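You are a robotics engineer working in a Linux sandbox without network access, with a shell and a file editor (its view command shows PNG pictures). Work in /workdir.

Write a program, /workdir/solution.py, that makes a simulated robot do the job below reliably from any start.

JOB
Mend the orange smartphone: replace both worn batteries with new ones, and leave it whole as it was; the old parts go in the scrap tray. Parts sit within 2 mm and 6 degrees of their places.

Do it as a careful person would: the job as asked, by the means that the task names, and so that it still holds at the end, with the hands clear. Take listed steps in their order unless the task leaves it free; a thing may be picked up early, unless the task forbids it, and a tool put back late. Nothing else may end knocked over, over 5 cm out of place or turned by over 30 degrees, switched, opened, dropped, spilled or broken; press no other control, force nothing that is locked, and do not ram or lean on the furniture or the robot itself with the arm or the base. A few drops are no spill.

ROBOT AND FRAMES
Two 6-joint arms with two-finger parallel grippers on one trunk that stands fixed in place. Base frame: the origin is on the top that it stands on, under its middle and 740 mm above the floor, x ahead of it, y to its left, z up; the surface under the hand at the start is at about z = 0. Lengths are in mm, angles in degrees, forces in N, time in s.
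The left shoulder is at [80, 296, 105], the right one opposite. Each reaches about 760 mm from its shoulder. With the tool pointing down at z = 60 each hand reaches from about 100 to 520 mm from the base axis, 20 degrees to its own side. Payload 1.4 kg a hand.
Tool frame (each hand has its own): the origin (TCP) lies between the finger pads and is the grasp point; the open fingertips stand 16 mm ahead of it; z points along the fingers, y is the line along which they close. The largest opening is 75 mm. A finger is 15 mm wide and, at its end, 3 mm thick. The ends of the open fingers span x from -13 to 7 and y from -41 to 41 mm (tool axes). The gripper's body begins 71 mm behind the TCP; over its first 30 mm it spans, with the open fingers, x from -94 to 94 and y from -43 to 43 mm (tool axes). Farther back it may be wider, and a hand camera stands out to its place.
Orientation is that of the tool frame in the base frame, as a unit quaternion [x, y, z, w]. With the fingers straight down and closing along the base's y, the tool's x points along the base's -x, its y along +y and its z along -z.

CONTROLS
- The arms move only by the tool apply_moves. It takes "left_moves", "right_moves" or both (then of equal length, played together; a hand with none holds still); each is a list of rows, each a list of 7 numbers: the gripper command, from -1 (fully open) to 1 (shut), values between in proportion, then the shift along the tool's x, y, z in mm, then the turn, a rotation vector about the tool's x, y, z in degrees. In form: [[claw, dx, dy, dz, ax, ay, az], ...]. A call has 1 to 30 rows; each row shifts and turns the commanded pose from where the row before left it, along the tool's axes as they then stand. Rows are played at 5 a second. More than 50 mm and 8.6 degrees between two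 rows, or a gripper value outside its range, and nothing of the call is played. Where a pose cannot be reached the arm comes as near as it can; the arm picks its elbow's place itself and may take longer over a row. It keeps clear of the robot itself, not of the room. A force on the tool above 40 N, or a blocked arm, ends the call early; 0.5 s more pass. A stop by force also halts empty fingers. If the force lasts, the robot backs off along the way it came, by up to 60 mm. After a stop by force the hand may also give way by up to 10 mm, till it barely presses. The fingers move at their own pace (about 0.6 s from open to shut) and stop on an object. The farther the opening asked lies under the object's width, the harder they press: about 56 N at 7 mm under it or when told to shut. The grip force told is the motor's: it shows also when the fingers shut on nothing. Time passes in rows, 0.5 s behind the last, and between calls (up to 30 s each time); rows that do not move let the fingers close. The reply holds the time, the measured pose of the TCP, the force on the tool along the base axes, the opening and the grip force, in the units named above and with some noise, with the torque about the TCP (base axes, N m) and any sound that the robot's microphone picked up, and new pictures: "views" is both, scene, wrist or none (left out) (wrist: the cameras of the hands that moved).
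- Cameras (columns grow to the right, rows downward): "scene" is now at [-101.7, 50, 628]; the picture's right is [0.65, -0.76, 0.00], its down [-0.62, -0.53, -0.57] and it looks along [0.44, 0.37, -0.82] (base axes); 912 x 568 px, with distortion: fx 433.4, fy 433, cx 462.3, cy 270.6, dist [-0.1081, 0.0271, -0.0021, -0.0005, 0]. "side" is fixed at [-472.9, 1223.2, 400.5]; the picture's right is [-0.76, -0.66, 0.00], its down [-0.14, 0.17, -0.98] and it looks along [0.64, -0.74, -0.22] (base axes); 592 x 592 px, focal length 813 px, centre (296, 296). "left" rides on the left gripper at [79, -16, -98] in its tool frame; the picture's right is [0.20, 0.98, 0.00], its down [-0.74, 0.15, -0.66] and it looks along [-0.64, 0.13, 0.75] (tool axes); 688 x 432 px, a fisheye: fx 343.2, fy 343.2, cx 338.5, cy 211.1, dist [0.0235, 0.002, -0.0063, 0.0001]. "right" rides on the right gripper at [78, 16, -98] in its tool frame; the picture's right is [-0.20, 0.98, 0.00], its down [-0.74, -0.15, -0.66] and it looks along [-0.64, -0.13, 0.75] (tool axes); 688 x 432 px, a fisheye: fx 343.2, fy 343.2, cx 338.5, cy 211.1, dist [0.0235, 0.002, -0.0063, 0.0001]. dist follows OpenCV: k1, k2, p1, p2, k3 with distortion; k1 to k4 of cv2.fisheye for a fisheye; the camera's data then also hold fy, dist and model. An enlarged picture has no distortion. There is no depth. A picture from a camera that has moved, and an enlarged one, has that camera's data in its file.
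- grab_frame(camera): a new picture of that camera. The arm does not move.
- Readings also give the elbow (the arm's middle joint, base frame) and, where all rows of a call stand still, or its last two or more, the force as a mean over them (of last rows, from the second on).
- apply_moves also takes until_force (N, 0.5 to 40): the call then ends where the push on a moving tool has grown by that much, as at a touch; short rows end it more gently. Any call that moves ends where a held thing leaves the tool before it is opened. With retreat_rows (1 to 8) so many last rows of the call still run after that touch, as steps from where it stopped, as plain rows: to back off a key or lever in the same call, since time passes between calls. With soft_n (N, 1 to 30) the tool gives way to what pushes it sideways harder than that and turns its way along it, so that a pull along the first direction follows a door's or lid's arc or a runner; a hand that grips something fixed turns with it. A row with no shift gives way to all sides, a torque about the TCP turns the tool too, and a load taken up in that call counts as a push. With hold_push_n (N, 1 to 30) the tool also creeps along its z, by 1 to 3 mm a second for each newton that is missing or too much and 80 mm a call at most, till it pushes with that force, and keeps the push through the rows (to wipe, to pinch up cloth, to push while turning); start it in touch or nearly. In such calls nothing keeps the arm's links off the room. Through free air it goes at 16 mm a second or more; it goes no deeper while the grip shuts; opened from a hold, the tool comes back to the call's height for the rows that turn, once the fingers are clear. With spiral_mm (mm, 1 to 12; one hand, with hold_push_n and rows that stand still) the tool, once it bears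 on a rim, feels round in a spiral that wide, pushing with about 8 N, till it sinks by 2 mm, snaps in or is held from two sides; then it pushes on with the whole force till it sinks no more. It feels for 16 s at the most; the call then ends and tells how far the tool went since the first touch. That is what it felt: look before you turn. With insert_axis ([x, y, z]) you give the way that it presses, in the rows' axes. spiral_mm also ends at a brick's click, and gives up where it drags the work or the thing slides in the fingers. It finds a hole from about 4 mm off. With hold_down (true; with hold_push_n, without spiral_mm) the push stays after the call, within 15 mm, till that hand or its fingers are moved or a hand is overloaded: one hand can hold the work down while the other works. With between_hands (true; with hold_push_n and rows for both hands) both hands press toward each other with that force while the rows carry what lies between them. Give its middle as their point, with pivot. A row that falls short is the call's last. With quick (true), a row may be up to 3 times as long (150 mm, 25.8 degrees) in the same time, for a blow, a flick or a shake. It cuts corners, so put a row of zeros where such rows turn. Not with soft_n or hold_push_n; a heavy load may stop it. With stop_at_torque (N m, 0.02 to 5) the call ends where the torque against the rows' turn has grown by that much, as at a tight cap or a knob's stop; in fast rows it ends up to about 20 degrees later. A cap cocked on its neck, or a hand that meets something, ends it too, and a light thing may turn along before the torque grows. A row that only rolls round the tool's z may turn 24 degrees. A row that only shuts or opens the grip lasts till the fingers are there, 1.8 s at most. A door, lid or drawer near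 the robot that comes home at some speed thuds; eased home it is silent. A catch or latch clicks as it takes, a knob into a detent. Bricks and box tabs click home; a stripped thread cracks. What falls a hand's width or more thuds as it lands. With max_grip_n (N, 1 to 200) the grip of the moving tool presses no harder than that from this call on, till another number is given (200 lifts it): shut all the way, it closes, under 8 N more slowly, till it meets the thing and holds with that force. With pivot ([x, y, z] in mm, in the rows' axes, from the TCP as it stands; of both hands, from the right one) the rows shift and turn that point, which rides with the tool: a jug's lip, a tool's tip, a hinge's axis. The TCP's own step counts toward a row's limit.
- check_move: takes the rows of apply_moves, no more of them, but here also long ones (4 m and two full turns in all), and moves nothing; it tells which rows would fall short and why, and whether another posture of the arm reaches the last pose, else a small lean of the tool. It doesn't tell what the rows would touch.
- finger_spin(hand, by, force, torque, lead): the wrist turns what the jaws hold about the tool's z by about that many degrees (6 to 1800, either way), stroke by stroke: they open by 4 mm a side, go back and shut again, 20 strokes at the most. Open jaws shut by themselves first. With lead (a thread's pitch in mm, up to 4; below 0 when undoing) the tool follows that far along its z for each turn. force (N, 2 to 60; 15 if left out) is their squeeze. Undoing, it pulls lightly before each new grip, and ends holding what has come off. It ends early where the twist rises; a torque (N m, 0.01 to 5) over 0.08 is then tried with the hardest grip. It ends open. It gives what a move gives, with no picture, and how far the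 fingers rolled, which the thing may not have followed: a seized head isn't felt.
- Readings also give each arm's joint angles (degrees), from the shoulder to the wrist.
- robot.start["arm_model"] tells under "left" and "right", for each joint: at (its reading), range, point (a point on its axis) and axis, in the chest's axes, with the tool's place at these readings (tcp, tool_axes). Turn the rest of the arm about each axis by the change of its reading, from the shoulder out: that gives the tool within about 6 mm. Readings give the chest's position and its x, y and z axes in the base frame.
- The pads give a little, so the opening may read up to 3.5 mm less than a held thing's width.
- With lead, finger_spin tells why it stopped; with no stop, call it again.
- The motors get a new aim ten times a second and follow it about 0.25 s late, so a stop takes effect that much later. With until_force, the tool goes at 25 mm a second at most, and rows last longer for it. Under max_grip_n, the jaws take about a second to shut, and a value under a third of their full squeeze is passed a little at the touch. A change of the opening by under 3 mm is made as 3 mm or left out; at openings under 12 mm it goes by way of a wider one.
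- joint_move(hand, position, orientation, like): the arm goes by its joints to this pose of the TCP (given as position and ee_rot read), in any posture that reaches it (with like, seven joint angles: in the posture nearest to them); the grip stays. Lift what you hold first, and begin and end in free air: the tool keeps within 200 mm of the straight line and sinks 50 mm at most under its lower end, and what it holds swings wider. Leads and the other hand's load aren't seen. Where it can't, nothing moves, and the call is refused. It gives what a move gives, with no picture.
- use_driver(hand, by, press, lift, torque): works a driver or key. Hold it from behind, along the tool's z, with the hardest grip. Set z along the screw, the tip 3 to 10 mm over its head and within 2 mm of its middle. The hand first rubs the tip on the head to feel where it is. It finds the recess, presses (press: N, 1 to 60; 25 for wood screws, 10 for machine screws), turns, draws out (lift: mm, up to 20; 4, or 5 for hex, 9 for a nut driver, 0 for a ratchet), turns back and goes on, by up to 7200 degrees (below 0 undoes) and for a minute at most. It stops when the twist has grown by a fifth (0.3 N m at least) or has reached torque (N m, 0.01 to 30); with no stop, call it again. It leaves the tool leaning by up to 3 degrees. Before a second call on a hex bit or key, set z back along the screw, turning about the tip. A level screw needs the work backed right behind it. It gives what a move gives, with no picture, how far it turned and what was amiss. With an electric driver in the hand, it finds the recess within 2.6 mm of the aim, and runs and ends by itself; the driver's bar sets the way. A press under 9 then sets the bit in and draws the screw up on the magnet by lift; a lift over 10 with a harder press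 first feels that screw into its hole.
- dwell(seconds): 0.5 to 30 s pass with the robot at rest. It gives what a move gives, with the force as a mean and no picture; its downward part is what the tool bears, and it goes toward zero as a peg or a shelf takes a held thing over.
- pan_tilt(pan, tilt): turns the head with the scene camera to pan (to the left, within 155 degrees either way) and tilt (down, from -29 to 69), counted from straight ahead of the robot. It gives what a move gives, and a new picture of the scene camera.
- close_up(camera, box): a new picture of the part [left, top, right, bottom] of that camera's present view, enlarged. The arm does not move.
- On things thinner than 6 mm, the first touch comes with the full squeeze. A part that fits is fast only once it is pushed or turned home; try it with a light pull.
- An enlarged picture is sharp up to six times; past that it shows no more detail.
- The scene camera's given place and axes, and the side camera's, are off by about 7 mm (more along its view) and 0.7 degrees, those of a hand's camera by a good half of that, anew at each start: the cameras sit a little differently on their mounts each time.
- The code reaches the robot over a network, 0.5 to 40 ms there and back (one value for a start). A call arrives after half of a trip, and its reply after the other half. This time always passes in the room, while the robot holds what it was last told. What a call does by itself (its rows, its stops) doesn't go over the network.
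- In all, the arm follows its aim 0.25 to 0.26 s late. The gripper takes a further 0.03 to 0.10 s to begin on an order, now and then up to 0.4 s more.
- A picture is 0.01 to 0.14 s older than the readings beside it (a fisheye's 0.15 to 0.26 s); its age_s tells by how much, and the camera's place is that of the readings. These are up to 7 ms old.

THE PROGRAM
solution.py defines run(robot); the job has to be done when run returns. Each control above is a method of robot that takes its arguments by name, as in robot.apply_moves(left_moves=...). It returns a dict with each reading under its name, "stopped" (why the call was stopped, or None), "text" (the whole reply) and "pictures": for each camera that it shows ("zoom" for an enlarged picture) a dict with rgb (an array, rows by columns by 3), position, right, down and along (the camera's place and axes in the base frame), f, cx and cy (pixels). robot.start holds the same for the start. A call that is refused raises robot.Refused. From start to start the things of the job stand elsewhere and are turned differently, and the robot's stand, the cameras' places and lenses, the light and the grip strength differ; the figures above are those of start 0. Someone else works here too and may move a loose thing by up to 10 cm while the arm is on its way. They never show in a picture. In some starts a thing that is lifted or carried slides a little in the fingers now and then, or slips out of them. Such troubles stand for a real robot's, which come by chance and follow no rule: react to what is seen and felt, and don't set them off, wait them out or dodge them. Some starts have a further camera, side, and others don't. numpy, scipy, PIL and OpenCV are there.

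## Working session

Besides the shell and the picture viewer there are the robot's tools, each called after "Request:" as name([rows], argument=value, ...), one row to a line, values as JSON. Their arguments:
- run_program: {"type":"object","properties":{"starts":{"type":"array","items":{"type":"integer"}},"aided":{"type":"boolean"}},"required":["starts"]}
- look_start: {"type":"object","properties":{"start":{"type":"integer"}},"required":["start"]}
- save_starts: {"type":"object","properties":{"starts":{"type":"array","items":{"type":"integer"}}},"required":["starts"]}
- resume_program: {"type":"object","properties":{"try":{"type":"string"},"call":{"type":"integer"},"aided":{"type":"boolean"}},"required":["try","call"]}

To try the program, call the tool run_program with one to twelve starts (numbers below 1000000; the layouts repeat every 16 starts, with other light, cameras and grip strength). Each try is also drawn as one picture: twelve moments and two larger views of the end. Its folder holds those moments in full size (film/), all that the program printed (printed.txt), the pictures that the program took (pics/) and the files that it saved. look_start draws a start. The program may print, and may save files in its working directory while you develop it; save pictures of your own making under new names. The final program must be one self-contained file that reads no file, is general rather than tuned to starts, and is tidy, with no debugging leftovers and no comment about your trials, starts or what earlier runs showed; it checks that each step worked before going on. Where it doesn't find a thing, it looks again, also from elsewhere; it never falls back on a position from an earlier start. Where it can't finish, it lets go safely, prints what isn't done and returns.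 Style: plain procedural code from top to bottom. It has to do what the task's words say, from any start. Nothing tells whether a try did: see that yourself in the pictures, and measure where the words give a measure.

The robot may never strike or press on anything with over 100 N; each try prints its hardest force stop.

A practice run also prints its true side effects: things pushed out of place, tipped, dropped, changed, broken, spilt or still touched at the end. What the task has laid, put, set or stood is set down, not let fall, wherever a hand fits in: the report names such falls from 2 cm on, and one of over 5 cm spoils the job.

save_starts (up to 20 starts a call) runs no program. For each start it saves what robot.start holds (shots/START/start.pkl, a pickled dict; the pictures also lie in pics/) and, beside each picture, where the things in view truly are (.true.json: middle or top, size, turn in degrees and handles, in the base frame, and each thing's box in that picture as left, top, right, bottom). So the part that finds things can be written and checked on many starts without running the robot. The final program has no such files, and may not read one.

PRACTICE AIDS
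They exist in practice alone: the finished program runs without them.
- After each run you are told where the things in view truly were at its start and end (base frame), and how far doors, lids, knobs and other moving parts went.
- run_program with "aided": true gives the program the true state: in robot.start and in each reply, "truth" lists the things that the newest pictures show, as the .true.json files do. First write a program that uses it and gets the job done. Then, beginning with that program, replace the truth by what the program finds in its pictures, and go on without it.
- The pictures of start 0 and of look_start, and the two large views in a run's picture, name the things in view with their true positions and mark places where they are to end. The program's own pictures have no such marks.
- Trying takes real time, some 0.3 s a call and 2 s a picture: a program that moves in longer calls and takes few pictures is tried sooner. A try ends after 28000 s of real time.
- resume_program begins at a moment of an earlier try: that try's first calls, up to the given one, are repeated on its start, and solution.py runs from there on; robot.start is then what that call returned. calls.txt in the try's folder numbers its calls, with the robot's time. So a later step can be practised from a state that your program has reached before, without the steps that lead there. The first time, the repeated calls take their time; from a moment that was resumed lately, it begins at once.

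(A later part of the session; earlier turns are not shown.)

Request:
run_program(starts=[0,3])

```text
start 0: the program ran to its end; ended at 309 s after 323 calls; force stops 0; side effects: rp shield is still touched; picture: runs/012_start0/film.png
truly, at the start (base frame, mm): blue battery middle [269.0, 522.0, 14.0], turned -75.0 degrees; blue battery middle [191.0, 501.0, 14.0], turned -75.0 degrees; phone cover middle [269.0, 348.0, 29.0], turned -90.0 degrees; scrap tray top [299.0, 163.0, 4.0], turned -90.0 degrees; power bank cover middle [354.0, -188.0, 10.0], turned -90.0 degrees; scrap tray middle [299.0, 163.0, 11.0], turned -90.0 degrees; power bank leaflet middle [533.0, -188.0, 133.0], turned -90.0 degrees; black work mat middle [304.0, -188.0, 2.0], turned -90.0 degrees; power bank case middle [262.0, -188.0, 10.0], turned -90.0 degrees; orange phone leaflet middle [488.0, 445.0, 133.0], turned -91.0 degrees; charge display middle [339.0, -8.0, 14.0], turned -90.0 degrees; small parts mat middle [299.0, -8.0, 5.0], turned -90.0 degrees; charger board middle [265.0, -8.0, 14.0], turned -90.0 degrees; green parts mat middle [230.0, 511.0, 5.0], turned -75.0 degrees
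truly, at the end (base frame, mm): blue battery middle [269.0, 355.0, 26.0], turned -90.0 degrees; blue battery middle [269.0, 321.0, 26.0], turned -90.0 degrees; camera module middle [260.0, 401.0, 27.0], turned -90.0 degrees; charging board middle [269.0, 295.0, 25.0], turned -90.0 degrees; connector shield middle [269.0, 375.0, 30.0], turned -90.0 degrees; charging coil middle [126.0, 36.0, 4.0], turned -167.0 degrees; speaker module middle [173.0, 70.0, 4.0], turned -154.0 degrees; phone cover middle [133.0, 158.0, 5.0], turned -155.0 degrees; worn battery middle [319.0, 161.0, 8.0], turned 180.0 degrees; worn battery middle [270.0, 162.0, 8.0], turned 179.0 degrees; scrap tray top [299.0, 163.0, 4.0], turned -90.0 degrees; green parts mat middle [230.0, 511.0, 5.0], turned -75.0 degrees; power bank cover middle [354.0, -188.0, 10.0], turned -90.0 degrees; power bank leaflet middle [533.0, -188.0, 133.0], turned -90.0 degrees; black work mat middle [304.0, -188.0, 2.0], turned -90.0 degrees; power bank case middle [262.0, -188.0, 10.0], turned -90.0 degrees
Not done: the shield does not go in

start 3: the program ran to its end; ended at 303 s after 328 calls; force stops 0; side effects: none; picture: runs/012_start3/film.png
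truly, at the start (base frame, mm): blue battery middle [281.0, 550.0, 14.0], turned -93.0 degrees; blue battery middle [201.0, 554.0, 14.0], turned -93.0 degrees; phone cover middle [319.0, 348.0, 29.0], turned -90.0 degrees; scrap tray top [349.0, 163.0, 4.0], turned -90.0 degrees; power bank cover middle [404.0, -188.0, 10.0], turned -90.0 degrees; orange phone leaflet middle [559.0, 286.0, 133.0], turned -87.0 degrees; black work mat middle [354.0, -188.0, 2.0], turned -90.0 degrees; scrap tray middle [349.0, 163.0, 11.0], turned -90.0 degrees; power bank case middle [312.0, -188.0, 10.0], turned -90.0 degrees; power bank leaflet middle [583.0, -188.0, 133.0], turned -90.0 degrees; charge display middle [389.0, -8.0, 14.0], turned -90.0 degrees; small parts mat middle [349.0, -8.0, 5.0], turned -90.0 degrees; charger board middle [315.0, -8.0, 14.0], turned -90.0 degrees; green parts mat middle [241.0, 552.0, 5.0], turned -93.0 degrees
truly, at the end (base frame, mm): blue battery middle [319.0, 355.0, 26.0], turned -90.0 degrees; blue battery middle [319.0, 321.0, 26.0], turned -90.0 degrees; connector shield middle [69.0, 146.0, 4.0], turned 179.0 degrees; charging coil middle [173.0, 65.0, 4.0], turned -157.0 degrees; speaker module middle [222.0, 108.0, 4.0], turned -142.0 degrees; phone cover middle [172.0, 184.0, 5.0], turned -139.0 degrees; worn battery middle [370.0, 163.0, 8.0], turned -180.0 degrees; worn battery middle [321.0, 160.0, 8.0], turned 179.0 degrees; scrap tray top [349.0, 163.0, 4.0], turned -90.0 degrees; power bank cover middle [404.0, -188.0, 10.0], turned -90.0 degrees; black work mat middle [354.0, -188.0, 2.0], turned -90.0 degrees; power bank case middle [312.0, -188.0, 10.0], turned -90.0 degrees; power bank leaflet middle [583.0,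 -188.0, 133.0], turned -90.0 degrees; scrap tray middle [349.0, 163.0, 11.0], turned -90.0 degrees; charger board middle [315.0, -8.0, 14.0], turned -90.0 degrees; charge display middle [389.0, -8.0, 14.0], turned -90.0 degrees
Not done: the hand does not come to its goal
```

```bash
cd /workdir && cat > tr.sh <<'E'
#!/bin/bash
# tr.sh run from to
awk -v a=${2:-0} -v b=${3:-99999} '{ if (match($0,/^\[[0-9.]+\]/)) t=substr($0,2,RLENGTH-2)+0; if (t>=a && t<=b) print }' runs/$1/trace.txt | sed -E 's/ sd \[.*//; s/stopped in row ([0-9]+) \(left hand\): the force on the tool changed by as much as was asked; the commanded pose now lies on the row.s line, as far along as the tool got/TOUCH@\1/; s/ +/ /g; s/\[ /[/g; s/ \]/]/g; s/.until_force.: /uf/; s/ None F/ F/' | cut -c1-230
E
chmod +x tr.sh; ./tr.sh 012_start0 195 | grep -v "plate pic" | head -150
```

```text
[196.5] move 6 {} F [-0.6, -0.7, 0.8] w 52.2 hand [-88.14 162.59 24.17 0.63 -0.34 16.48] err [-0.01 -0.38 1.26 0.05 -0.3 0.61] 
[196.5] part new battery pic 68 like 0.84 agreed 0.92 [-84.17 158.83 15.51 0.94 -0.12 14.86] in hand [2.67 -4.81 -8.63 0.33 0.16 -1.62]
[196.5] steer 0 [-2.83 0.78 6.59 -0.33 -0.16 1.62]
[197.4] move 2 {uf8} F [0.0, -0.3, 0.5] w 52.2 hand [-85.6 163.97 18.16 1.11 -0.33 15.16] err [-0.37 1.31 0.59 0.2 -0.2 0.31] 
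[197.4] part new battery pic 69 like 0.82 agreed 0.88 [-83.32 158.03 15.67 0.86 -0.03 14.4] in hand [0.62 -6.37 -2.38 -0.21 0.32 -0.77]
[197.4] steer 1 [-0.72 2.36 0.4 0.21 -0.32 0.77]
[198.2] move 1 {uf8} F [-0.7, -0.8, -0.5] w 52.2 hand [-83.96 162.05 17.17 0.95 -0.33 14.34] err [0.36 0.17 -0.56 0.12 -0.29 -0.06] 
[198.2] part new battery pic 70 like 0.85 agreed 0.85 [-83.09 157.59 16.48 0.87 -0.16 14.39] in hand [-0.27 -4.55 -0.61 -0.06 0.18 0.04]
[198.2] part new battery pic 70 like 0 agreed 0.85 [-83.09 157.59 16.48 0.87 -0.16 14.39] in hand [-0.27 -4.55 -0.61 -0.06 0.18 0.04]
[198.2] steer 2 [0.27 0.55 -1.38 0.06 -0.18 -0.04]
[199.5] move 3 {uf6} F [0.0, -0.2, -0.2] w 52.2 hand [-84.4 160.87 13.67 0.71 -0.09 14.18] err [-0.32 -0.63 0.13 -0.17 0.06 -0.2] 
[199.5] part new battery pic 71 like 0.83 agreed 0.81 [-83.35 158.18 15.79 0.79 -0.07 14.61] in hand [0.36 -2.84 2.16 0.09 0.01 0.42]
[199.5] part new battery pic 71 like 0 agreed 0.81 [-83.35 158.18 15.79 0.79 -0.07 14.61] in hand [0.36 -2.84 2.16 0.09 0.01 0.42]
[199.5] steer 0 [-0.34 -1.16 0.84 -0.09 -0.01 -0.42]
[200.3] move 1 {uf8} F [0.4, 1.6, 0.2] w 52.2 hand [-84.39 160.29 11.06 0.46 0.31 14.19] err [-0.07 -1.8 -1.78 -0.37 0.35 -0.42] 
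[200.3] part new battery pic 72 like 0.83 agreed 0.8 [-83.04 158.06 16.22 1.05 -0.02 14.57] in hand [0.73 -2.44 5.18 0.54 -0.4 0.39]
[200.3] part new battery pic 72 like 0 agreed 0.8 [-83.04 158.06 16.22 1.05 -0.02 14.57] in hand [0.73 -2.44 5.18 0.54 -0.4 0.39]
[200.3] steer 1 [-0.75 -1.61 -2.19 -0.54 0.4 -0.39]
[201.2] move 1 {uf8} F [0.0, 1.2, 0.1] w 52.2 hand [-84.15 160.9 11.97 0.47 0.15 14.51] err [-0.12 -1.09 -1.32 -0.59 0.11 -0.06] 
[201.2] part new battery pic 73 like 0.82 agreed 0.79 [-83.31 157.88 16.73 0.8 -0.19 14.48] in hand [0.06 -3.09 4.79 0.28 -0.38 -0.03]
[201.2] part new battery pic 73 like 0 agreed 0.79 [-83.31 157.88 16.73 0.8 -0.19 14.48] in hand [0.06 -3.09 4.79 0.28 -0.38 -0.03]
[201.2] steer 2 [-0.09 -0.93 -1.8 -0.28 0.38 0.03]
[202.0] move 1 {uf8} F [-0.1, -0.9, 0.1] w 52.2 hand [-84.65 162.13 13.46 0.95 -0.01 14.75] err [-0.34 0.34 -0.32 0.14 0.19 0.28] 
[202.0] part new battery pic 74 like 0.83 agreed 0.81 [-84.17 158.36 16.55 0.88 -0.13 14.71] in hand [-0.49 -3.72 3.15 -0.09 -0.11 -0.04]
[202.0] part new battery pic 74 like 0 agreed 0.81 [-84.17 158.36 16.55 0.88 -0.13 14.72] in hand [-0.49 -3.72 3.15 -0.09 -0.11 -0.04]
[202.0] steer 3 [0.48 -0.28 -0.15 0.09 0.11 0.04]
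[203.4] move 1 {'max_grip_n': 22} F [0.1, 0.5, 0.4] w 39.0 hand [-84.82 163.3 14.66 1.19 -0.25 14.5] err [-0.14 1.17 1.2 0.26 -0.21 -0.26] 
[203.4] part new battery pic 75 like 0.79 agreed 0.7 [-83.76 158.98 16.43 0.03 0.18 14.71] in hand [-0.05 -4.41 1.86 -1.09 0.58 0.21]
[203.4] part new battery pic 75 like 0 agreed 0.7 [-83.76 158.99 16.43 0.02 0.2 14.71] in hand [-0.05 -4.4 1.85 -1.1 0.59 0.21]
[203.4] GRIPPED new battery [-83.76 158.98 16.43 0.03 0.18 14.71] seat (0, -26, 29) grip [-0.05 -4.41 1.86 -1.09 0.58 0.21] 39.0
[205.8] move 9 {} F [-0.1, 0.3, -0.4] w 39.0 hand [-84.73 162.72 28.96 1.27 -0.17 14.5] err [0.07 -0.58 -1.7 0.07 0.09 0.] 
[206.9] move 3 {} F [-0.6, -0.2, -0.8] w 39.0 hand [-84.82 162.42 47.76 1.27 -0.17 14.5] err [-0.1 -0.3 -0.24 0. -0. -0.] 
[206.9] part new battery pic 76 like 0.82 agreed 0.79 [-83.74 158.08 49.67 0.48 0.09 14.56] in hand [-0.03 -4.43 2.01 -0.75 0.35 0.06]
[206.9] part new battery pic 76 like 0 agreed 0.79 [-83.74 158.08 49.67 0.48 0.09 14.56] in hand [-0.03 -4.43 2.01 -0.75 0.35 0.06]
[209.6] move 10 {} F [0.6, 0.7, -0.1] w 39.0 hand [1.84 -19.4 50.27 0.89 -0.5 0.21] err [1.84 2.1 2.27 0.14 -0.16 0.27] 
[209.6] part new battery pic 77 like 0.8 agreed 0.75 [1.31 -15.54 52.69 0.61 -0.24 0.83] in hand [-0.03 -3.89 1.05 0.17 -0.06 0.08]
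[209.6] part new battery pic 77 like 0 agreed 0.75 [1.31 -15.54 52.69 0.61 -0.24 0.83] in hand [-0.03 -3.89 1.05 0.17 -0.06 0.08]
[211.0] move 4 {} F [-1.1, 0.1, -1.8] w 39.0 hand [-1.11 -21.71 37.68 0.08 0.19 -0.05] err [-1.14 0.43 0.74 0.25 0.13 0.03] 
[211.0] part new battery pic 78 like 0.79 agreed 0.78 [-0.92 -31.29 41.67 -0.14 0.06 -0.49] in hand [-0.04 -4.48 2.06 -0.69 0.1 0.02]
[211.0] part new battery pic 78 like 0 agreed 0.78 [-0.92 -31.29 41.67 -0.14 0.06 -0.49] in hand [-0.04 -4.48 2.06 -0.69 0.1 0.02]
[211.0] steer 0 [-0.87 -5.21 7.73 -0.14 0.05 -0.49]
[212.2] move 3 {uf8} F [0.5, 0.7, 0.3] w 39.0 hand [1.13 -22.9 32.35 0.7 -0.19 -0.2] err [1.05 -1.43 0.36 0.01 -0.09 -0.17] 
[212.2] part new battery pic 79 like 0.79 agreed 0.78 [0.02 -29.68 33.25 -0.39 0.3 -0.26] in hand [-0.04 -4.41 2.06 -0.92 0.25 0.08]
[212.2] part new battery pic 79 like 0 agreed 0.78 [0.02 -29.68 33.25 -0.39 0.3 -0.26] in hand [-0.04 -4.41 2.06 -0.92 0.25 0.08]
[212.2] steer 1 [0.03 -3.71 -0.72 -0.4 0.29 -0.26]
[213.0] move 1 {uf8} F [0.9, 0.2, 0.1] w 39.0 hand [-0.66 -22.14 30.34 0.59 -0.02 -0.18] err [-0.73 -0.57 -1.68 -0.32 0.24 -0.1] 
[213.0] part new battery pic 80 like 0.79 agreed 0.79 [-0.34 -26.21 32.05 -0.09 0.16 -0.17] in hand [-0.04 -4.4 1.96 -0.67 0.06 -0.02]
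[213.0] part new battery pic 80 like 0 agreed 0.79 [-0.34 -26.21 32.05 -0.09 0.16 -0.17] in hand [-0.04 -4.4 1.96 -0.67 0.06 -0.02]
[213.0] steer 2 [-0.34 -0.24 -1.95 -0.09 0.16 -0.17]
[213.8] move 1 {uf8} F [1.1, -1.0, -0.3] w 39.0 hand [0.13 -21.42 30.93 0.83 0.02 0.18] err [0.09 0.16 -1.16 0.16 0.08 0.15] 
[213.8] part new battery pic 81 like 0.79 agreed 0.78 [-0.52 -25.56 31.95 -0.08 0.09 -0.1] in hand [-0.04 -4.41 1.99 -0.7 0.14 0.01]
[213.8] part new battery pic 81 like 0 agreed 0.78 [-0.52 -25.56 31.95 -0.08 0.09 -0.1] in hand [-0.04 -4.41 1.99 -0.7 0.14 0.01]
[213.8] steer 3 [-0.52 0.41 -2.06 -0.08 0.09 -0.1]
[214.7] move 1 {uf8} F [-0.7, 0.4, -0.9] w 39.0 hand [-1.17 -21.91 31.22 0.38 0.02 -0.1] err [-1.23 -0.32 -0.85 -0.31 0.17 -0.09] 
[214.7] part new battery pic 82 like 0.79 agreed 0.8 [-0.42 -25.53 33.35 -0.03 0.05 0.29] in hand [-0.04 -4.42 1.99 -0.69 0.16 0.02]
[214.7] part new battery pic 82 like 0 agreed 0.8 [-0.42 -25.53 33.35 -0.03 0.05 0.29] in hand [-0.04 -4.42 1.99 -0.69 0.16 0.02]
[214.7] steer 4 [-0.45 0.46 -0.65 -0.02 0.06 0.29]
[218.4] move 15 {uf5} TOUCH@15 F [-0.2, -0.4, 0.4] w 39.0 hand [0.59 -20.96 26.31 0.67 -0.43 0.43] err [0.99 0.1 8.9 -0. -0.33 0.16] 
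[218.4] part new battery pic 83 like 0.79 agreed 0.68 [0.23 -26.33 29. 0.21 -0.49 0.6] in hand [-0.04 -4.72 2.26 -0.33 -0.11 0.16]
[218.4] part new battery pic 83 like 0 agreed 0.68 [0.23 -26.33 29. 0.21 -0.49 0.6] in hand [-0.04 -4.72 2.26 -0.33 -0.11 0.16]
[218.4] MISS new battery [0.23 -0.33 -0. 0.21 -0.49 0.6]
[221.0] move 10 {'hold_push_n': 15} F [-2.6, 1.6, 16.0] w 39.0 hand [0.39 -21.73 25.49 0.38 -0.54 0.28] err [0.14 -0.15 -1.3 -0.16 -0.16 -0.16] 
[221.0] clock: 221.0
left_position: [270.2, 326.4, 42.8]
left_ee_rot: [-0.705, 0.709, -0.015, 0.007]
left_wrist_force: [-2.6, 1.6, 16.0]
left_mean force: [-1.6, 1.33, 12.77]
left_ft_torque: [0.08, 0.14, 0.0]
left_gripper_width: 39.0
left_grip_force: 21.3
left_joint angles: [-19.4, -9.2, 0.0, 132.3, 55.5, 88.7, 70.2]
left_elbow: [38.9, 293.0, 365.9]
right_position: [396.2, -296.3, 122.0]
right_ee_rot: [-0.002, 1.0, 0.003, -0.013]
right_wrist_force: [-0.4, -0.7, -0.5]
right_mean force: [-0.05, -0.24, -0.11]
right_ft_torque: [0.0, 0.01, -0.01]
right_gripper_width: 75.0
right_grip_force: 0.0
right_joint angles: [0.5, 25.9, 0.0, 73.7, 82.0, 89.7, 0.3]
right_elbow: [195.0, -299.0, 343.0]
left joints allow a turn about the tool's z of: [210.0, -40.0]
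chest position: [0.0, 0.0, 104.9]
chest axes: [[1.0, 0.0, 0.0001], [0.0, 1.0, 0.0002], [-0.0001, -0.0002, 1.0]]
head pan, tilt: [40.5, 55.0]
[221.0] part new battery pic 84 like 0.79 agreed 0.67 [0.35 -26.28 28.41 -0.67 -0. 0.37] in hand [-0.05 -4.41 2.32 -0.97 0.53 0.01]
[221.0] part new battery pic 84 like 0 agreed 0.67 [0.35 -26.28 28.41 -0.67 -0. 0.37] in hand [-0.05 -4.41 2.32 -0.97 0.53 0.01]
[221.0] MISS new battery [0.35 -0.28 -0.59 -0.67 -0. 0.37]
[222.6] move 5 {} F [-1.3, -0.4, 8.1] w 39.0 hand [0.29 -21.7 26.52 0.14 -0.53 0.36] err [-0.1 0.15 -7.6 -0.16 0. 0.] 
[224.0] move 1 {'max_grip_n': 22} F [0.6, -0.1, 0.1] w 45.0 hand [0.87 -22.21 27.02 0.07 -0.78 0.36] err [0.57 -0.52 0.5 -0.08 -0.24 -0.] 
[225.5] move 5 {} F [-0.6, 0.5, -0.3] w 45.0 hand [0.64 -22.52 30.42 0.07 -0.29 0.37] err [-0.24 -0.3 -10.6 0.01 0.48 0.] 
[225.5] part new battery pic 85 like 0.79 agreed 0.78 [-0.19 -26.5 28.8 -0.72 -0.07 0.14] in hand [-0.98 -4.52 -0.54 -0.8 0.29 -0.18]
[225.5] part new battery pic 85 like 0 agreed 0.78 [-0.19 -26.5 28.8 -0.72 -0.07 0.14] in hand [-0.98 -4.52 -0.54 -0.8 0.29 -0.18]
[225.5] MISS new battery [-0.19 -0.5 -0.2 -0.72 -0.07 0.14]
[226.8] move 3 {} F [-0.9, -0.7, -0.4] w 45.0 hand [0.87 -22.17 48.35 0.09 -0.35 0.32] err [0.1 -0.2 0.35 0. -0. -0.] 
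[229.1] move 9 {} F [-0.3, -0.5, 0.5] w 45.0 hand [-16.27 170.13 51.44 0.83 -0.25 16.9] err [0.19 0.43 3.44 0.86 -0.15 0.19] 
[229.1] part new battery pic 86 like 0.78 agreed 0.78 [-9.73 184.23 17.38 0.22 0.04 15.5] in hand [10.13 11.12 -34.28 -0.57 0.37 -1.4]
[229.1] part new battery pic 86 like 0 agreed 0.09 [-14.88 169.33 16.03 0. -0.05 15.82] in hand [0.87 -1.66 -35.4 -0.8 0.31 -1.07]
[229.9] move 1 {'max_grip_n': 22} F [1.2, -1.1, -0.2] w 54.0 hand [-16.3 170.25 51.44 0.91 -0.17 16.9] err [-0.03 0.12 -0. 0.07 0.09 -0.] 
[231.7] move 6 {} F [-0.4, -0.4, -0.9] w 54.0 hand [-10.48 182.88 23.64 -0.1 0.31 15.44] err [-0.79 -1.31 0.27 -0.35 0.23 -0.06] 
[231.7] part new battery pic 87 like 0.84 agreed 0.87 [-6.66 181.34 16.13 0.25 -0.28 14.79] in hand [3.32 -2.49 -7.5 0.27 -0.64 -0.65]
[231.7] steer 0 [-3.27 2.49 5.52 -0.27 0.64 0.65]
[232.6] move 2 {uf8} F [0.7, 0.7, 0.0] w 54.0 hand [-6.56 185.19 19.84 0.63 -0.41 14.86] err [0.18 3.85 1.71 0.39 -0.09 0.07] 
[232.6] part new battery pic 88 like 0.83 agreed 0.87 [-5.85 180.36 17.23 0.41 -0.25 14.48] in hand [-0.58 -4.88 -2.56 -0.2 0.19 -0.38]
[232.6] steer 1 [0.54 4.88 0.58 0.2 -0.19 0.38]
[233.6] move 2 {uf8} F [-0.3, -0.2, 0.6] w 54.0 hand [-6.77 179.5 16.85 -0.01 -0.26 14.55] err [-0.92 -0.82 -2.38 -0.41 -0.05 0.06] 
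[233.6] part new battery pic 89 like 0.82 agreed 0.8 [-6.24 180.07 17.77 0.39 -0.33 14.61] in hand [0.66 0.42 0.92 0.38 -0.13 0.06]
[233.6] part new battery pic 89 like 0 agreed 0.8 [-6.24 180.07 17.77 0.39 -0.33 14.61] in hand [0.66 0.42 0.92 0.38 -0.13 0.06]
[233.6] steer 2 [-0.66 -0.43 -2.91 -0.38 0.13 -0.06]
[234.4] move 1 {uf8} F [0.5, 0.3, 0.2] w 54.0 hand [-6.46 179.1 17.85 -0. -0.26 14.55] err [-0.23 -0.95 -1.92 -0.4 0.04 -0.06] 
[234.4] part new battery pic 90 like 0.84 agreed 0.8 [-6.48 180.53 17.63 0.36 -0.34 14.69] in hand [0.34 1.39 -0.22 0.35 -0.12 0.14]
[234.4] part new battery pic 90 like 0 agreed 0.8 [-6.48 180.53 17.63 0.36 -0.34 14.69] in hand [0.34 1.39 -0.22 0.35 -0.12 0.14]
[234.4] steer 3 [-0.34 -1.39 -1.77 -0.35 0.12 -0.14]
[235.6] move 3 {uf6} F [-0.4, 0.2, -0.9] w 54.0 hand [-5.29 180.12 17.54 0.32 -0.25 14.45] err [1.16 -0.46 2.92 -0.05 0.08 -0.23] 
[235.6] part new battery pic 91 like 0.84 agreed 0.8 [-6.34 180.51 17.46 0.35 -0.18 14.63] in hand [-0.92 0.64 -0.08 0.04 0.07 0.18]
[235.6] part new battery pic 91 like 0 agreed 0.8 [-6.34 180.51 17.46 0.35 -0.18 14.63] in hand [-0.92 0.64 -0.08 0.04 0.07 0.18]
[235.6] steer 0 [0.91 -0.64 3.08 -0.04 -0.07 -0.18]
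[236.4] move 1 {uf8} F [-0.8, 0.4, 0.4] w 54.0 hand [-5.14 181.42 15.64 0.65 -0.58 14.54] err [1.21 0.87 1.18 0.34 -0.36 -0.09] 
[236.4] part new battery pic 92 like 0.82 agreed 0.8 [-7.06 180.62 16.67 0.37 -0.19 14.72] in hand [-2.04 -0.28 1.05 -0.22 0.42 0.18]
[236.4] part new battery pic 92 like 0 agreed 0.8 [-7.06 180.62 16.67 0.37 -0.19 14.72] in hand [-2.04 -0.29 1.05 -0.22 0.42 0.18]
[236.4] steer 1 [2.05 0.28 1.96 0.22 -0.42 -0.18]
[237.2] move 1 {uf8} F [1.0, 0.0, -0.4] w 54.0 hand [-6.36 180.35 13.74 0.48 -0.42 14.61] err [0.69 -0.31 0.07 0.13 -0.21 -0.11] 
[237.2] part new battery pic 93 like 0.84 agreed 0.77 [-6.98 181.14 17.61 0.37 -0.2 14.8] in hand [-0.37 0.96 3.86 -0.09 0.23 0.19]
[237.2] part new battery pic 93 like 0 agreed 0.77 [-6.98 181.15 17.61 0.38 -0.19 14.8] in hand [-0.37 0.96 3.87 -0.07 0.23 0.19]
[237.2] steer 2 [0.39 -0.95 -0.86 0.09 -0.23 -0.19]
[238.2] move 1 {uf8} F [-0.4, -0.8, -0.6] w 54.0 hand [-8.39 180.49 13.74 0.48 0.07 15.02] err [-1.43 -0.65 -0.87 0.08 0.28 0.23] 
[238.2] part new battery pic 94 like 0.81 agreed 0.78 [-7.46 181.15 17.61 0.39 -0.22 14.87] in hand [1.07 0.43 3.86 -0.12 -0.27 -0.15]
[238.2] part new battery pic 94 like 0 agreed 0.78 [-7.46 181.15 17.6 0.4 -0.21 14.87] in hand [1.07 0.43 3.86 -0.12 -0.27 -0.15]
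[238.2] steer 3 [-1.09 -0.43 -0.86 0.12 0.27 0.15]
[240.1] move 1 {'max_grip_n': 22} F [-0.4, -1.6, 1.0] w 39.2 hand [-8.29 180.59 13.74 0.48 0.07 15.02] err [0.1 0.1 0. 0. 0. -0.] 
[240.1] part new battery pic 95 like 0.81 agreed 0.68 [-8.46 181.03 17.4 -0.4 0.42 15.26] in hand [-0.05 0.49 3.65 -0.82 0.46 0.24]
[240.1] part new battery pic 95 like 0 agreed 0.67 [-8.46 181.03 17.39 -0.4 0.42 15.26] in hand [-0.05 0.5 3.65 -0.82 0.46 0.24]
[240.1] GRIPPED new battery [-8.46 181.03 17.4 -0.4 0.42 15.26] seat (0, 7, 29) grip [-0.05 0.49 3.65 -0.82 0.46 0.24] 39.2
[242.3] move 8 {} F [0.0, -0.1, -0.8] w 39.2 hand [-7.74 180.48 26.24 0.07 0.31 15.03] err [0.55 -0.12 -3.5 -0.43 0.19 0.01] 
[243.4] move 3 {} F [-0.9, 0.5, -0.6] w 39.2 hand [-7.94 180.58 47.94 0.07 0.31 15.03] err [-0.2 0.1 -0.06 -0. -0. 0.] 
[243.4] part new battery pic 96 like 0.81 agreed 0.84 [-8.12 181.1 51.64 -0.33 0.48 15.12] in hand [-0.05 0.56 3.69 -0.38 0.22 0.09]
[243.4] part new battery pic 96 like 0 agreed 0.84 [-8.12 181.1 51.64 -0.33 0.48 15.12] in hand [-0.05 0.56 3.69 -0.38 0.22 0.09]
[245.6] move 8 {} F [1.7, -0.2, -0.1] w 39.2 hand [1.17 8.39 49.34 0.8 -0.47 -0.01] err [1.15 1.9 1.34 0.42 -0.26 0.08] 
[245.6] part new battery pic 97 like 0.78 agreed 0.78 [2.92 11.64 53.66 0.67 -0.45 0.65] in hand [-0.06 0.74 3.42 -0.29 0.12 0.13]
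[245.6] part new battery pic 97 like 0 agreed 0.78 [2.92 11.64 53.66 0.67 -0.45 0.65] in hand [-0.06 0.74 3.42 -0.29 0.12 0.13]
[247.0] move 4 {} F [0.8, -0.2, 0.4] w 39.2 hand [-1.01 5.88 36.24 0.65 -0.1 0.04] err [-1.09 -0.37 1.66 0.36 0.01 0.18] 
[247.0] part new battery pic 98 like 0.77 agreed 0.84 [-2.16 2.96 40.8 0.57 -0.22 -0.33] in hand [-0.05 0.46 3.74 -0.06 -0.15 0.08]
[247.0] part new battery pic 98 like 0 agreed 0.84 [-2.16 2.96 40.8 0.57 -0.22 -0.33] in hand [-0.05 0.46 3.74 -0.06 -0.15 0.08]
[247.0] steer 0 [-2.16 -4. 6.8 0.58 -0.22 -0.33]
[248.2] move 3 {uf8} F [0.9, 0.1, 0.0] w 39.2 hand [0.61 6.11 29.77 0.3 -0.07 -0.4] err [0.56 -0.44 -0.49 0.23 -0.22 -0.32] 
[248.2] part new battery pic 99 like 0.77 agreed 0.7 [0.21 4.53 33.67 2.77 -0.07 -0.3] in hand [-0.05 0.49 4.37 2.48 -0.01 0.33]
[248.2] part new battery pic 99 like 0 agreed 0.7 [0.21 4.53 33.67 2.77 -0.07 -0.3] in hand [-0.05 0.49 4.37 2.48 -0.01 0.33]
[248.2] steer 1 [0.23 -2.24 -0.46 2.77 -0.04 -0.3]
[249.1] move 1 {uf8} F [-0.8, -0.8, 0.3] w 39.2 hand [-0.68 5.56 27.46 -2.55 0.35 0.06] err [-0.74 -0.75 -2.2 -0.06 0.35 0.38] 
[249.1] part new battery pic 100 like 0.77 agreed 0.75 [-0.75 6.7 29.94 -1.35 0.19 0.07] in hand [-0.06 0.9 3.26 0.87 -0.17 0.1]
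```

```bash
cd /workdir && ./tr.sh 012_start0 249 | grep -v "plate pic\|like 0 \|^left\|^right\|^chest\|^head" | head -130
```

```text
[249.1] move 1 {uf8} F [-0.8, -0.8, 0.3] w 39.2 hand [-0.68 5.56 27.46 -2.55 0.35 0.06] err [-0.74 -0.75 -2.2 -0.06 0.35 0.38] 
[249.1] part new battery pic 100 like 0.77 agreed 0.75 [-0.75 6.7 29.94 -1.35 0.19 0.07] in hand [-0.06 0.9 3.26 0.87 -0.17 0.1]
[249.1] steer 2 [-0.75 -0.32 -4.04 -1.35 0.19 0.07]
[250.1] move 2 {uf8} F [0.2, -0.3, -0.4] w 39.2 hand [-0.36 6.74 29.81 -1.66 0.45 -0.2] err [-0.4 0.7 -0.95 -0.78 0.3 -0.1] 
[250.1] part new battery pic 101 like 0.77 agreed 0.83 [-0.03 7.95 32.77 -1.5 0.14 0.12] in hand [-0.06 0.82 3.29 0.44 -0.29 0.06]
[250.1] steer 3 [-0.03 0.87 -1.2 -1.5 0.13 0.11]
[250.9] move 1 {uf8} F [-1.0, 0.1, -1.6] w 39.2 hand [1.95 6.51 32.58 -0.31 -0.06 0.04] err [1.92 0.31 1.86 0.12 -0.35 0.09] 
[250.9] part new battery pic 102 like 0.77 agreed 0.84 [1.6 7.52 36.27 -0.6 -0.24 0.1] in hand [-0.06 0.63 3.55 0.07 -0.09 0.06]
[250.9] steer 4 [1.61 0.49 2.28 -0.6 -0.25 0.1]
[251.8] move 1 {uf8} F [0.9, 0.7, 1.0] w 39.2 hand [-0.54 6.3 31.11 0.05 0.26 -0.29] err [-0.59 -0.05 0.66 0.12 0.16 -0.23] 
[251.8] part new battery pic 103 like 0.78 agreed 0.84 [-0.29 6.96 35.09 -0.12 0.17 -0.11] in hand [-0.05 0.59 3.62 -0.04 -0.1 0.07]
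[251.8] steer 5 [-0.3 -0.05 1.09 -0.12 0.17 -0.11]
[255.1] move 15 {uf5} TOUCH@14 F [-0.4, 0.8, 0.1] w 39.2 hand [0.17 6. 25.67 0.01 -0.14 -0.19] err [0.41 -0.38 8.2 0.08 -0.41 -0.] 
[255.1] part new battery pic 104 like 0.78 agreed 0.64 [-0.2 6.06 29.54 0.34 -1.24 -0.14] in hand [-0.05 0.24 3.89 -0.09 -1.15 0.14]
[255.1] MISS new battery [-0.2 -0.94 0.54 0.34 -1.24 -0.14]
[257.7] move 10 {'hold_push_n': 15} F [-0.2, 2.8, 14.1] w 39.2 hand [-0.07 5.89 24.66 0.2 -0.33 -0.44] err [0.06 0.03 -0.99 -0.25 -0.24 -0.16] 
[257.7] clock: 257.7
[257.7] part new battery pic 105 like 0.77 agreed 0.65 [-0.17 6.02 29.59 0.28 -1.4 -0.24] in hand [-0.05 0.11 4.07 0.09 -1.09 0.2]
[257.7] MISS new battery [-0.17 -0.98 0.59 0.28 -1.4 -0.24]
[259.3] move 5 {} F [-0.8, 0.2, 6.7] w 39.2 hand [0. 5.83 25.92 0.19 -0.31 -0.6] err [0.1 -0.1 -7.6 -0. 0. -0.16] 
[261.0] move 1 {'max_grip_n': 22} F [0.4, -0.3, 0.0] w 45.2 hand [0.13 5.81 26.62 0.11 -0.39 -0.44] err [0.12 -0.02 0.7 -0.08 -0.08 0.16] 
[262.6] move 5 {} F [1.2, -0.1, -0.5] w 45.2 hand [-1.09 5.84 31.42 -0.05 0.41 0.05] err [-1.22 0.06 -9.2 -0.14 0.81 0.49] 
[262.6] part new battery pic 106 like 0.8 agreed 0.64 [-0.29 6.35 28.91 0.22 -0.6 -0.09] in hand [-0.29 0.64 -0.98 0.26 -0.8 0.07]
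[262.6] MISS new battery [-0.29 -0.65 -0.09 0.22 -0.6 -0.09]
[263.8] move 3 {} F [-0.8, -0.3, -0.5] w 45.2 hand [0.08 5.48 47.2 -0.12 0.28 -0.15] err [0.08 -0.22 -0.8 -0.08 0.08 0.] 
[267.0] move 13 {} F [-1.7, 1.8, -0.4] w 45.2 hand [-53.23 -255.68 46.09 0.5 0.04 -52.57] err [-1.36 1.96 -1.91 0.45 -0.19 0.15] 
[267.0] part shield pic 107 like 0.98 agreed 1.0 [-51.49 -258.75 9.64 -1.42 0.21 -52.92] in hand [3.66 -0.75 -36.43 -1.73 -0.67 -0.36]
[268.0] move 1 {'max_grip_n': 22} F [-0.1, 0.9, -0.3] w 62.2 hand [-53.35 -256.19 45.69 0.41 0.13 -52.78] err [-0.13 -0.51 -0.4 -0.03 0.11 -0.22] 
[269.8] move 6 {} F [-0.7, 0.0, -0.6] w 62.2 hand [-49.39 -259.03 18.41 -0.85 -0.12 -53.14] err [2.01 -0.45 2.77 0.34 -0.54 -0.22] 
[269.8] part shield pic 108 like 0.97 agreed 1.0 [-49.95 -257.48 8.53 -1.71 0.11 -52.89] in hand [-1.66 0.6 -9.86 -0.84 -0.18 0.26]
[269.8] steer 0 [1.69 -0.75 7.85 0.84 0.18 -0.26]
[270.9] move 3 {uf8} F [0.2, 0.5, -0.7] w 62.2 hand [-49.85 -258.2 10.94 -1.94 -0.04 -52.89] err [0.05 -0.77 0.41 -0.26 -0.02 0.] 
[270.9] part shield pic 109 like 0.97 agreed 1.0 [-49.89 -257.38 9.57 -1.52 -0.02 -52.84] in hand [-0.69 0.51 -1.34 0.35 0.2 0.05]
[270.9] steer 1 [0.69 -0.5 -0.65 -0.35 -0.2 -0.05]
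[272.6] move 5 {uf6} F [0.5, -0.4, 0.6] w 62.2 hand [-50.39 -257.55 5.24 -1.77 0.13 -52.88] err [-0.45 -0.05 0.46 -0.14 0.23 -0.05] 
[272.6] part shield pic 110 like 0.97 agreed 1.0 [-50.38 -257.39 9.15 -1.46 -0.09 -52.87] in hand [-0.08 -0.01 3.92 0.36 -0.05 0.01]
[272.6] steer 0 [0.07 -0.02 0.88 -0.36 0.05 -0.01]
[273.4] move 1 {uf8} F [1.4, 0.4, 0.3] w 62.2 hand [-50.95 -257.21 3.33 -1.52 0.05 -53.] err [-0.51 0.3 -1.02 0.01 0.14 -0.13] 
[273.4] part shield pic 111 like 0.96 agreed 1.0 [-51.01 -257.51 9.14 -1.32 -0.02 -53.06] in hand [0.26 -0.37 5.8 0.2 0.03 -0.06]
[273.4] steer 1 [-0.26 0.35 -1. -0.2 -0.03 0.06]
[274.2] move 1 {uf8} F [-0.5, -0.1, -0.1] w 62.2 hand [-51.05 -257.21 3.43 -1.52 0.05 -53.] err [0.02 0.39 -0.91 -0.14 0.14 0.06] 
[274.2] part shield pic 112 like 0.96 agreed 1.0 [-50.94 -258.02 9.99 -1.45 -0.02 -53.07] in hand [0.78 -0.55 6.54 0.09 -0.03 -0.07]
[274.2] steer 2 [-0.79 0.54 -1.74 -0.09 0.03 0.07]
[274.9] move 1 {uf8} F [0.5, 1.3, -1.3] w 62.2 hand [-51.46 -257.19 4.13 -1.44 0.13 -52.99] err [-0.45 0.95 -1.06 0.08 0.13 0.07] 
[274.9] part shield pic 113 like 0.97 agreed 1.0 [-51.25 -257.93 10.49 -1.36 0.06 -53.06] in hand [0.77 -0.43 6.34 0.1 -0.02 -0.06]
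[274.9] steer 3 [-0.78 0.41 -1.54 -0.1 0.02 0.06]
[275.7] move 1 {uf8} F [-0.4, -0.1, -0.7] w 62.2 hand [-50.69 -258.86 6.23 -1.35 0.04 -53.03] err [0.6 -0.85 0.54 -0. -0.02 0.02] 
[275.7] part shield pic 114 like 0.97 agreed 1.0 [-50.88 -257.93 10.29 -1.41 0.1 -52.97] in hand [-0.82 0.33 4.08 -0.08 0.02 0.06]
[275.7] steer 4 [0.82 -0.32 0.72 0.08 -0.02 -0.06]
[277.4] move 1 {'max_grip_n': 22} F [-0.3, -0.6, 0.1] w 47.5 hand [-50.74 -259.01 6.12 -1.1 -0.04 -53.] err [-0.05 -0.15 -0.11 0.18 -0.18 0.04] 
[277.4] part shield pic 115 like 0.95 agreed 1.0 [-50.28 -258.64 10.26 -1.32 0.07 -52.95] in hand [0.02 0.52 4.15 -0.24 -0. 0.05]
[277.4] GRIPPED shield [-50.28 -258.64 10.26 -1.32 0.07 -52.95] seat (0, 27, 30.6) grip [0.02 0.52 4.15 -0.24 -0. 0.05] 47.5
[279.8] move 9 {} F [-1.2, 0.8, -0.4] w 47.5 hand [-51.71 -258.18 20.42 -1.02 0.21 -53.] err [-0.95 0.85 -1.7 0.18 0.18 0.] 
[281.1] move 4 {} F [-0.5, 0.6, -0.8] w 47.5 hand [-51.94 -258.37 47.62 -1.01 0.38 -53.14] err [-0.24 -0.18 -0.38 0.08 0.14 -0.14] 
[281.1] part shield pic 116 like 0.94 agreed 1.0 [-51.47 -258.02 51.78 -1.4 0.39 -53.14] in hand [0.02 0.51 4.17 -0.34 -0.15 -0.]
[284.5] move 14 {} F [0.2, 0.1, 0.2] w 47.5 hand [1.06 25.57 50.29 0.36 -0.37 0.16] err [1.07 -0.97 2.29 0.01 -0.53 0.16] 
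[284.5] part shield pic 117 like 0.82 agreed 1.0 [2.62 21.29 54.82 -0.23 -0.37 -0.54] in hand [0.01 0.52 4.17 -0.41 -0.13 0.04]
[285.9] move 4 {} F [1.1, 1.0, -0.5] w 47.5 hand [-1.53 25.02 36.14 0.24 0.34 -0.25] err [-1.54 -1.46 0.72 -0.17 0.21 -0.21] 
[285.9] part shield pic 118 like 0.82 agreed 1.0 [-2.76 29.45 41.62 -0.15 -0.02 0.69] in hand [0.02 0.49 4.21 -0.43 -0.13 0.05]
[285.9] steer 0 [-2.76 2.48 6. -0.15 -0.01 0.69]
[286.9] move 2 {uf8} F [0.5, 0.7, 0.2] w 47.5 hand [-0.22 28.34 32.21 0.28 -0.05 0.32] err [-0.15 1.8 0.82 -0.15 -0.18 0.37] 
[286.9] part shield pic 119 like 0.82 agreed 1.0 [-1.28 29.71 35.78 -0.12 -0.07 0.47] in hand [0.02 0.49 4.22 -0.44 -0.16 0.02]
[286.9] steer 1 [-1.27 2.71 0.16 -0.12 -0.06 0.47]
[287.8] move 1 {uf8} F [0.2, -0.4, -0.3] w 47.5 hand [0.46 27.15 30.76 0.57 0.01 -0.04] err [0.51 0.6 -0.62 0.13 -0.15 -0.02] 
[287.8] part shield pic 120 like 0.82 agreed 1.0 [0.17 26.84 34.78 0.12 0.02 -0.19] in hand [0.02 0.48 4.22 -0.45 -0.18 0.02]
[287.8] steer 2 [0.17 -0.16 -0.82 0.12 0.02 -0.19]
[290.2] move 15 {uf5} TOUCH@9 F [-0.4, -0.1, 0.2] w 47.5 hand [-0.82 25.56 28.16 0.49 0.44 -0.36] err [-0.97 -0.82 11.6 -0.08 0.24 -0.16] 
[290.2] part shield pic 121 like 0.82 agreed 1.0 [-0.01 26.27 32.25 0.11 0.14 -0.21] in hand [0.02 0.48 4.22 -0.46 -0.18 0.01]
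[290.2] MISS shield [-0.01 -0.73 1.65 0.11 0.14 -0.21]
[291.4] move 3 {} F [1.2, 0.0, 0.0] w 47.5 hand [-0.52 25.5 30.12 0.49 0.55 -0.14] err [-0.47 -0.32 -2.9 -0.07 0.24 0.09] 
[291.4] part shield pic 122 like 0.82 agreed 1.0 [-0.27 26.18 34.27 0. 0.32 -0.22] in hand [0.02 0.49 4.22 -0.46 -0.17 0.02]
[291.4] steer 0 [-0.29 -0.83 -1.33 0. 0.32 -0.22]
[292.3] move 1 {uf8} F [-0.8, -0.6, -1.3] w 47.5 hand [0.33 26.17 32.05 0.55 0.25 -0.24] err [0.35 -0.39 0.67 0.09 0.08 -0.22] 
[292.3] part shield pic 123 like 0.82 agreed 1.0 [0.03 26.28 35.97 0.08 0.17 -0.25] in hand [0.02 0.49 4.21 -0.45 -0.17 0.01]
[292.3] steer 1 [0.01 -0.71 0.38 0.08 0.17 -0.25]
[293.1] move 1 {uf8} F [-0.1, -0.4, -1.4] w 47.5 hand [0.69 27.19 32.76 0.69 -0.14 -0.02] err [0.74 0.64 1.37 0.24 -0.32 -0.01] 
[293.1] part shield pic 124 like 0.83 agreed 1.0 [0.72 26.76 37.05 0.19 -0.18 -0.07] in hand [0.02 0.49 4.21 -0.46 -0.14 0.03]
[293.1] steer 2 [0.73 -0.21 1.46 0.19 -0.18 -0.07]
[294.0] move 1 {uf8} F [-0.9, -0.3, -0.5] w 47.5 hand [-0.48 26.83 32.54 0.4 0.21 0.06] err [-0.44 0.29 1.16 -0.06 0.06 0.1] 
[294.0] part shield pic 125 like 0.82 agreed 1.0 [1.14 27.41 36.89 0.17 -0.19 0.05] in hand [0.02 0.49 4.21 -0.47 -0.11 0.06]
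[294.0] steer 3 [1.15 0.43 1.29 0.17 -0.19 0.05]
[294.8] move 1 {uf8} F [0.2, -0.2, -0.2] w 47.5 hand [1.25 26.79 32.57 0.72 -0.17 -0.01] err [1.29 0.22 1.19 0.25 -0.28 0.05] 
[294.8] part shield pic 126 like 0.83 agreed 1.0 [0.04 27.45 36.8 0.13 -0.17 0.06] in hand [0.02 0.5 4.2 -0.44 -0.14 0.03]
[294.8] steer 4 [0.05 0.47 1.2 0.13 -0.17 0.06]
[296.9] move 15 {uf5} TOUCH@7 F [-0.5, 0.2, 0.1] w 47.5 hand [-0.48 26.02 28. 0.33 0.04 0.04] err [-0.52 -0.97 9.4 -0.24 0.08 0.] 
[296.9] part shield pic 127 like 0.81 agreed 1.0 [-0.24 26.71 32.25 -0.22 -0.2 0.06] in hand [0.02 0.48 4.22 -0.45 -0.15 0.03]
[296.9] MISS shield [-0.24 -0.29 1.65 -0.22 -0.2 0.06]
[298.1] move 3 {} F [-0.5, -0.7, 0.0] w 47.5 hand [-0.29 26.62 30.82 0.15 0.04 0.03] err [-0.02 0.38 -2.2 -0.08 0.08 0.] 
[298.1] part shield pic 128 like 0.81 agreed 1.0 [-0.18 26.64 34.53 -0.24 -0.08 0.05] in hand [0.01 0.5 4.2 -0.45 -0.15 0.03]
[298.1] steer 0 [-0.17 -0.39 -1.06 -0.24 -0.08 0.05]
[299.0] move 1 {uf8} F [0.2, -0.3, -1.2] w 47.5 hand [-1.04 25.8 31.63 0.04 0.23 0.02] err [-1.03 -0.72 0.24 -0.4 0.09 0.05] 
[299.0] part shield pic 129 like 0.81 agreed 1.0 [-0.8 26.52 35.25 -0.39 0.09 0.06] in hand [0.01 0.51 4.19 -0.43 -0.15 0.03]
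[299.0] steer 1 [-0.81 -0.51 -0.35 -0.39 0.09 0.06]
[299.8] move 1 {uf8} F [0.3, 1.2, 0.4] w 47.5 hand [0.03 26.45 31.25 0.44 0.32 -0.13] err [0.05 -0.08 -0.15 0.02 0.17 -0.1] 
[299.8] part shield pic 130 like 0.82 agreed 1.0 [-0.6 27.69 36.46 -0.1 0.16 0.05] in hand [0.02 0.48 4.23 -0.47 -0.16 0.02]
[299.8] steer 2 [-0.62 0.69 0.85 -0.1 0.16 0.05]
[303.4] move 15 {uf5} TOUCH@15 F [-0.4, 0.5, 1.1] w 47.5 hand [0.3 26.87 27.73 0.05 -0.18 0.03] err [0.94 -0.39 9.51 -0.33 -0.48 -0.] 
[303.4] part shield pic 131 like 0.81 agreed 1.0 [0.09 26.61 32.22 -0.3 -0.22 0.04] in hand [0.02 0.49 4.2 -0.45 -0.14 0.03]
[303.4] MISS shield [0.09 -0.39 1.62 -0.3 -0.22 0.04]
[304.7] move 3 {} F [0.2, 0.4, 0.0] w 47.5 hand [-0.93 26.95 31.31 0.63 0.26 0.] err [-0.99 0.84 -1.71 0.49 0.32 -0.] 
[304.7] part shield pic 132 like 0.82 agreed 1.0 [0.14 27.05 34.76 -0.14 0.03 0.03] in hand [0.02 0.48 4.22 -0.45 -0.15 0.03]
[304.7] steer 0 [0.14 0.03 -0.84 -0.14 0.03 0.03]
[308.0] move 15 {uf5} TOUCH@13 F [-0.2, -0.2, 1.1] w 47.5 hand [0.61 25.91 27.34 -0.01 -0.14 -0.] err [0.49 -0.69 10.81 -0.33 -0.32 0.] 
[308.0] part shield pic 133 like 0.81 agreed 1.0 [-0.09 26.82 32.17 -0.15 -0.24 -0.03] in hand [0.02 0.5 4.2 -0.44 -0.13 0.04]
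[308.0] MISS shield [-0.09 -0.18 1.57 -0.15 -0.24 -0.03]
[309.2] move 3 {} F [-0.6, 0.2, -0.9] w 47.5 hand [-0.25 25.76 30.86 0.37 0.14 -0.06] err [-0.17 -0.58 -2.1 0.09 0.24 0.] 
```

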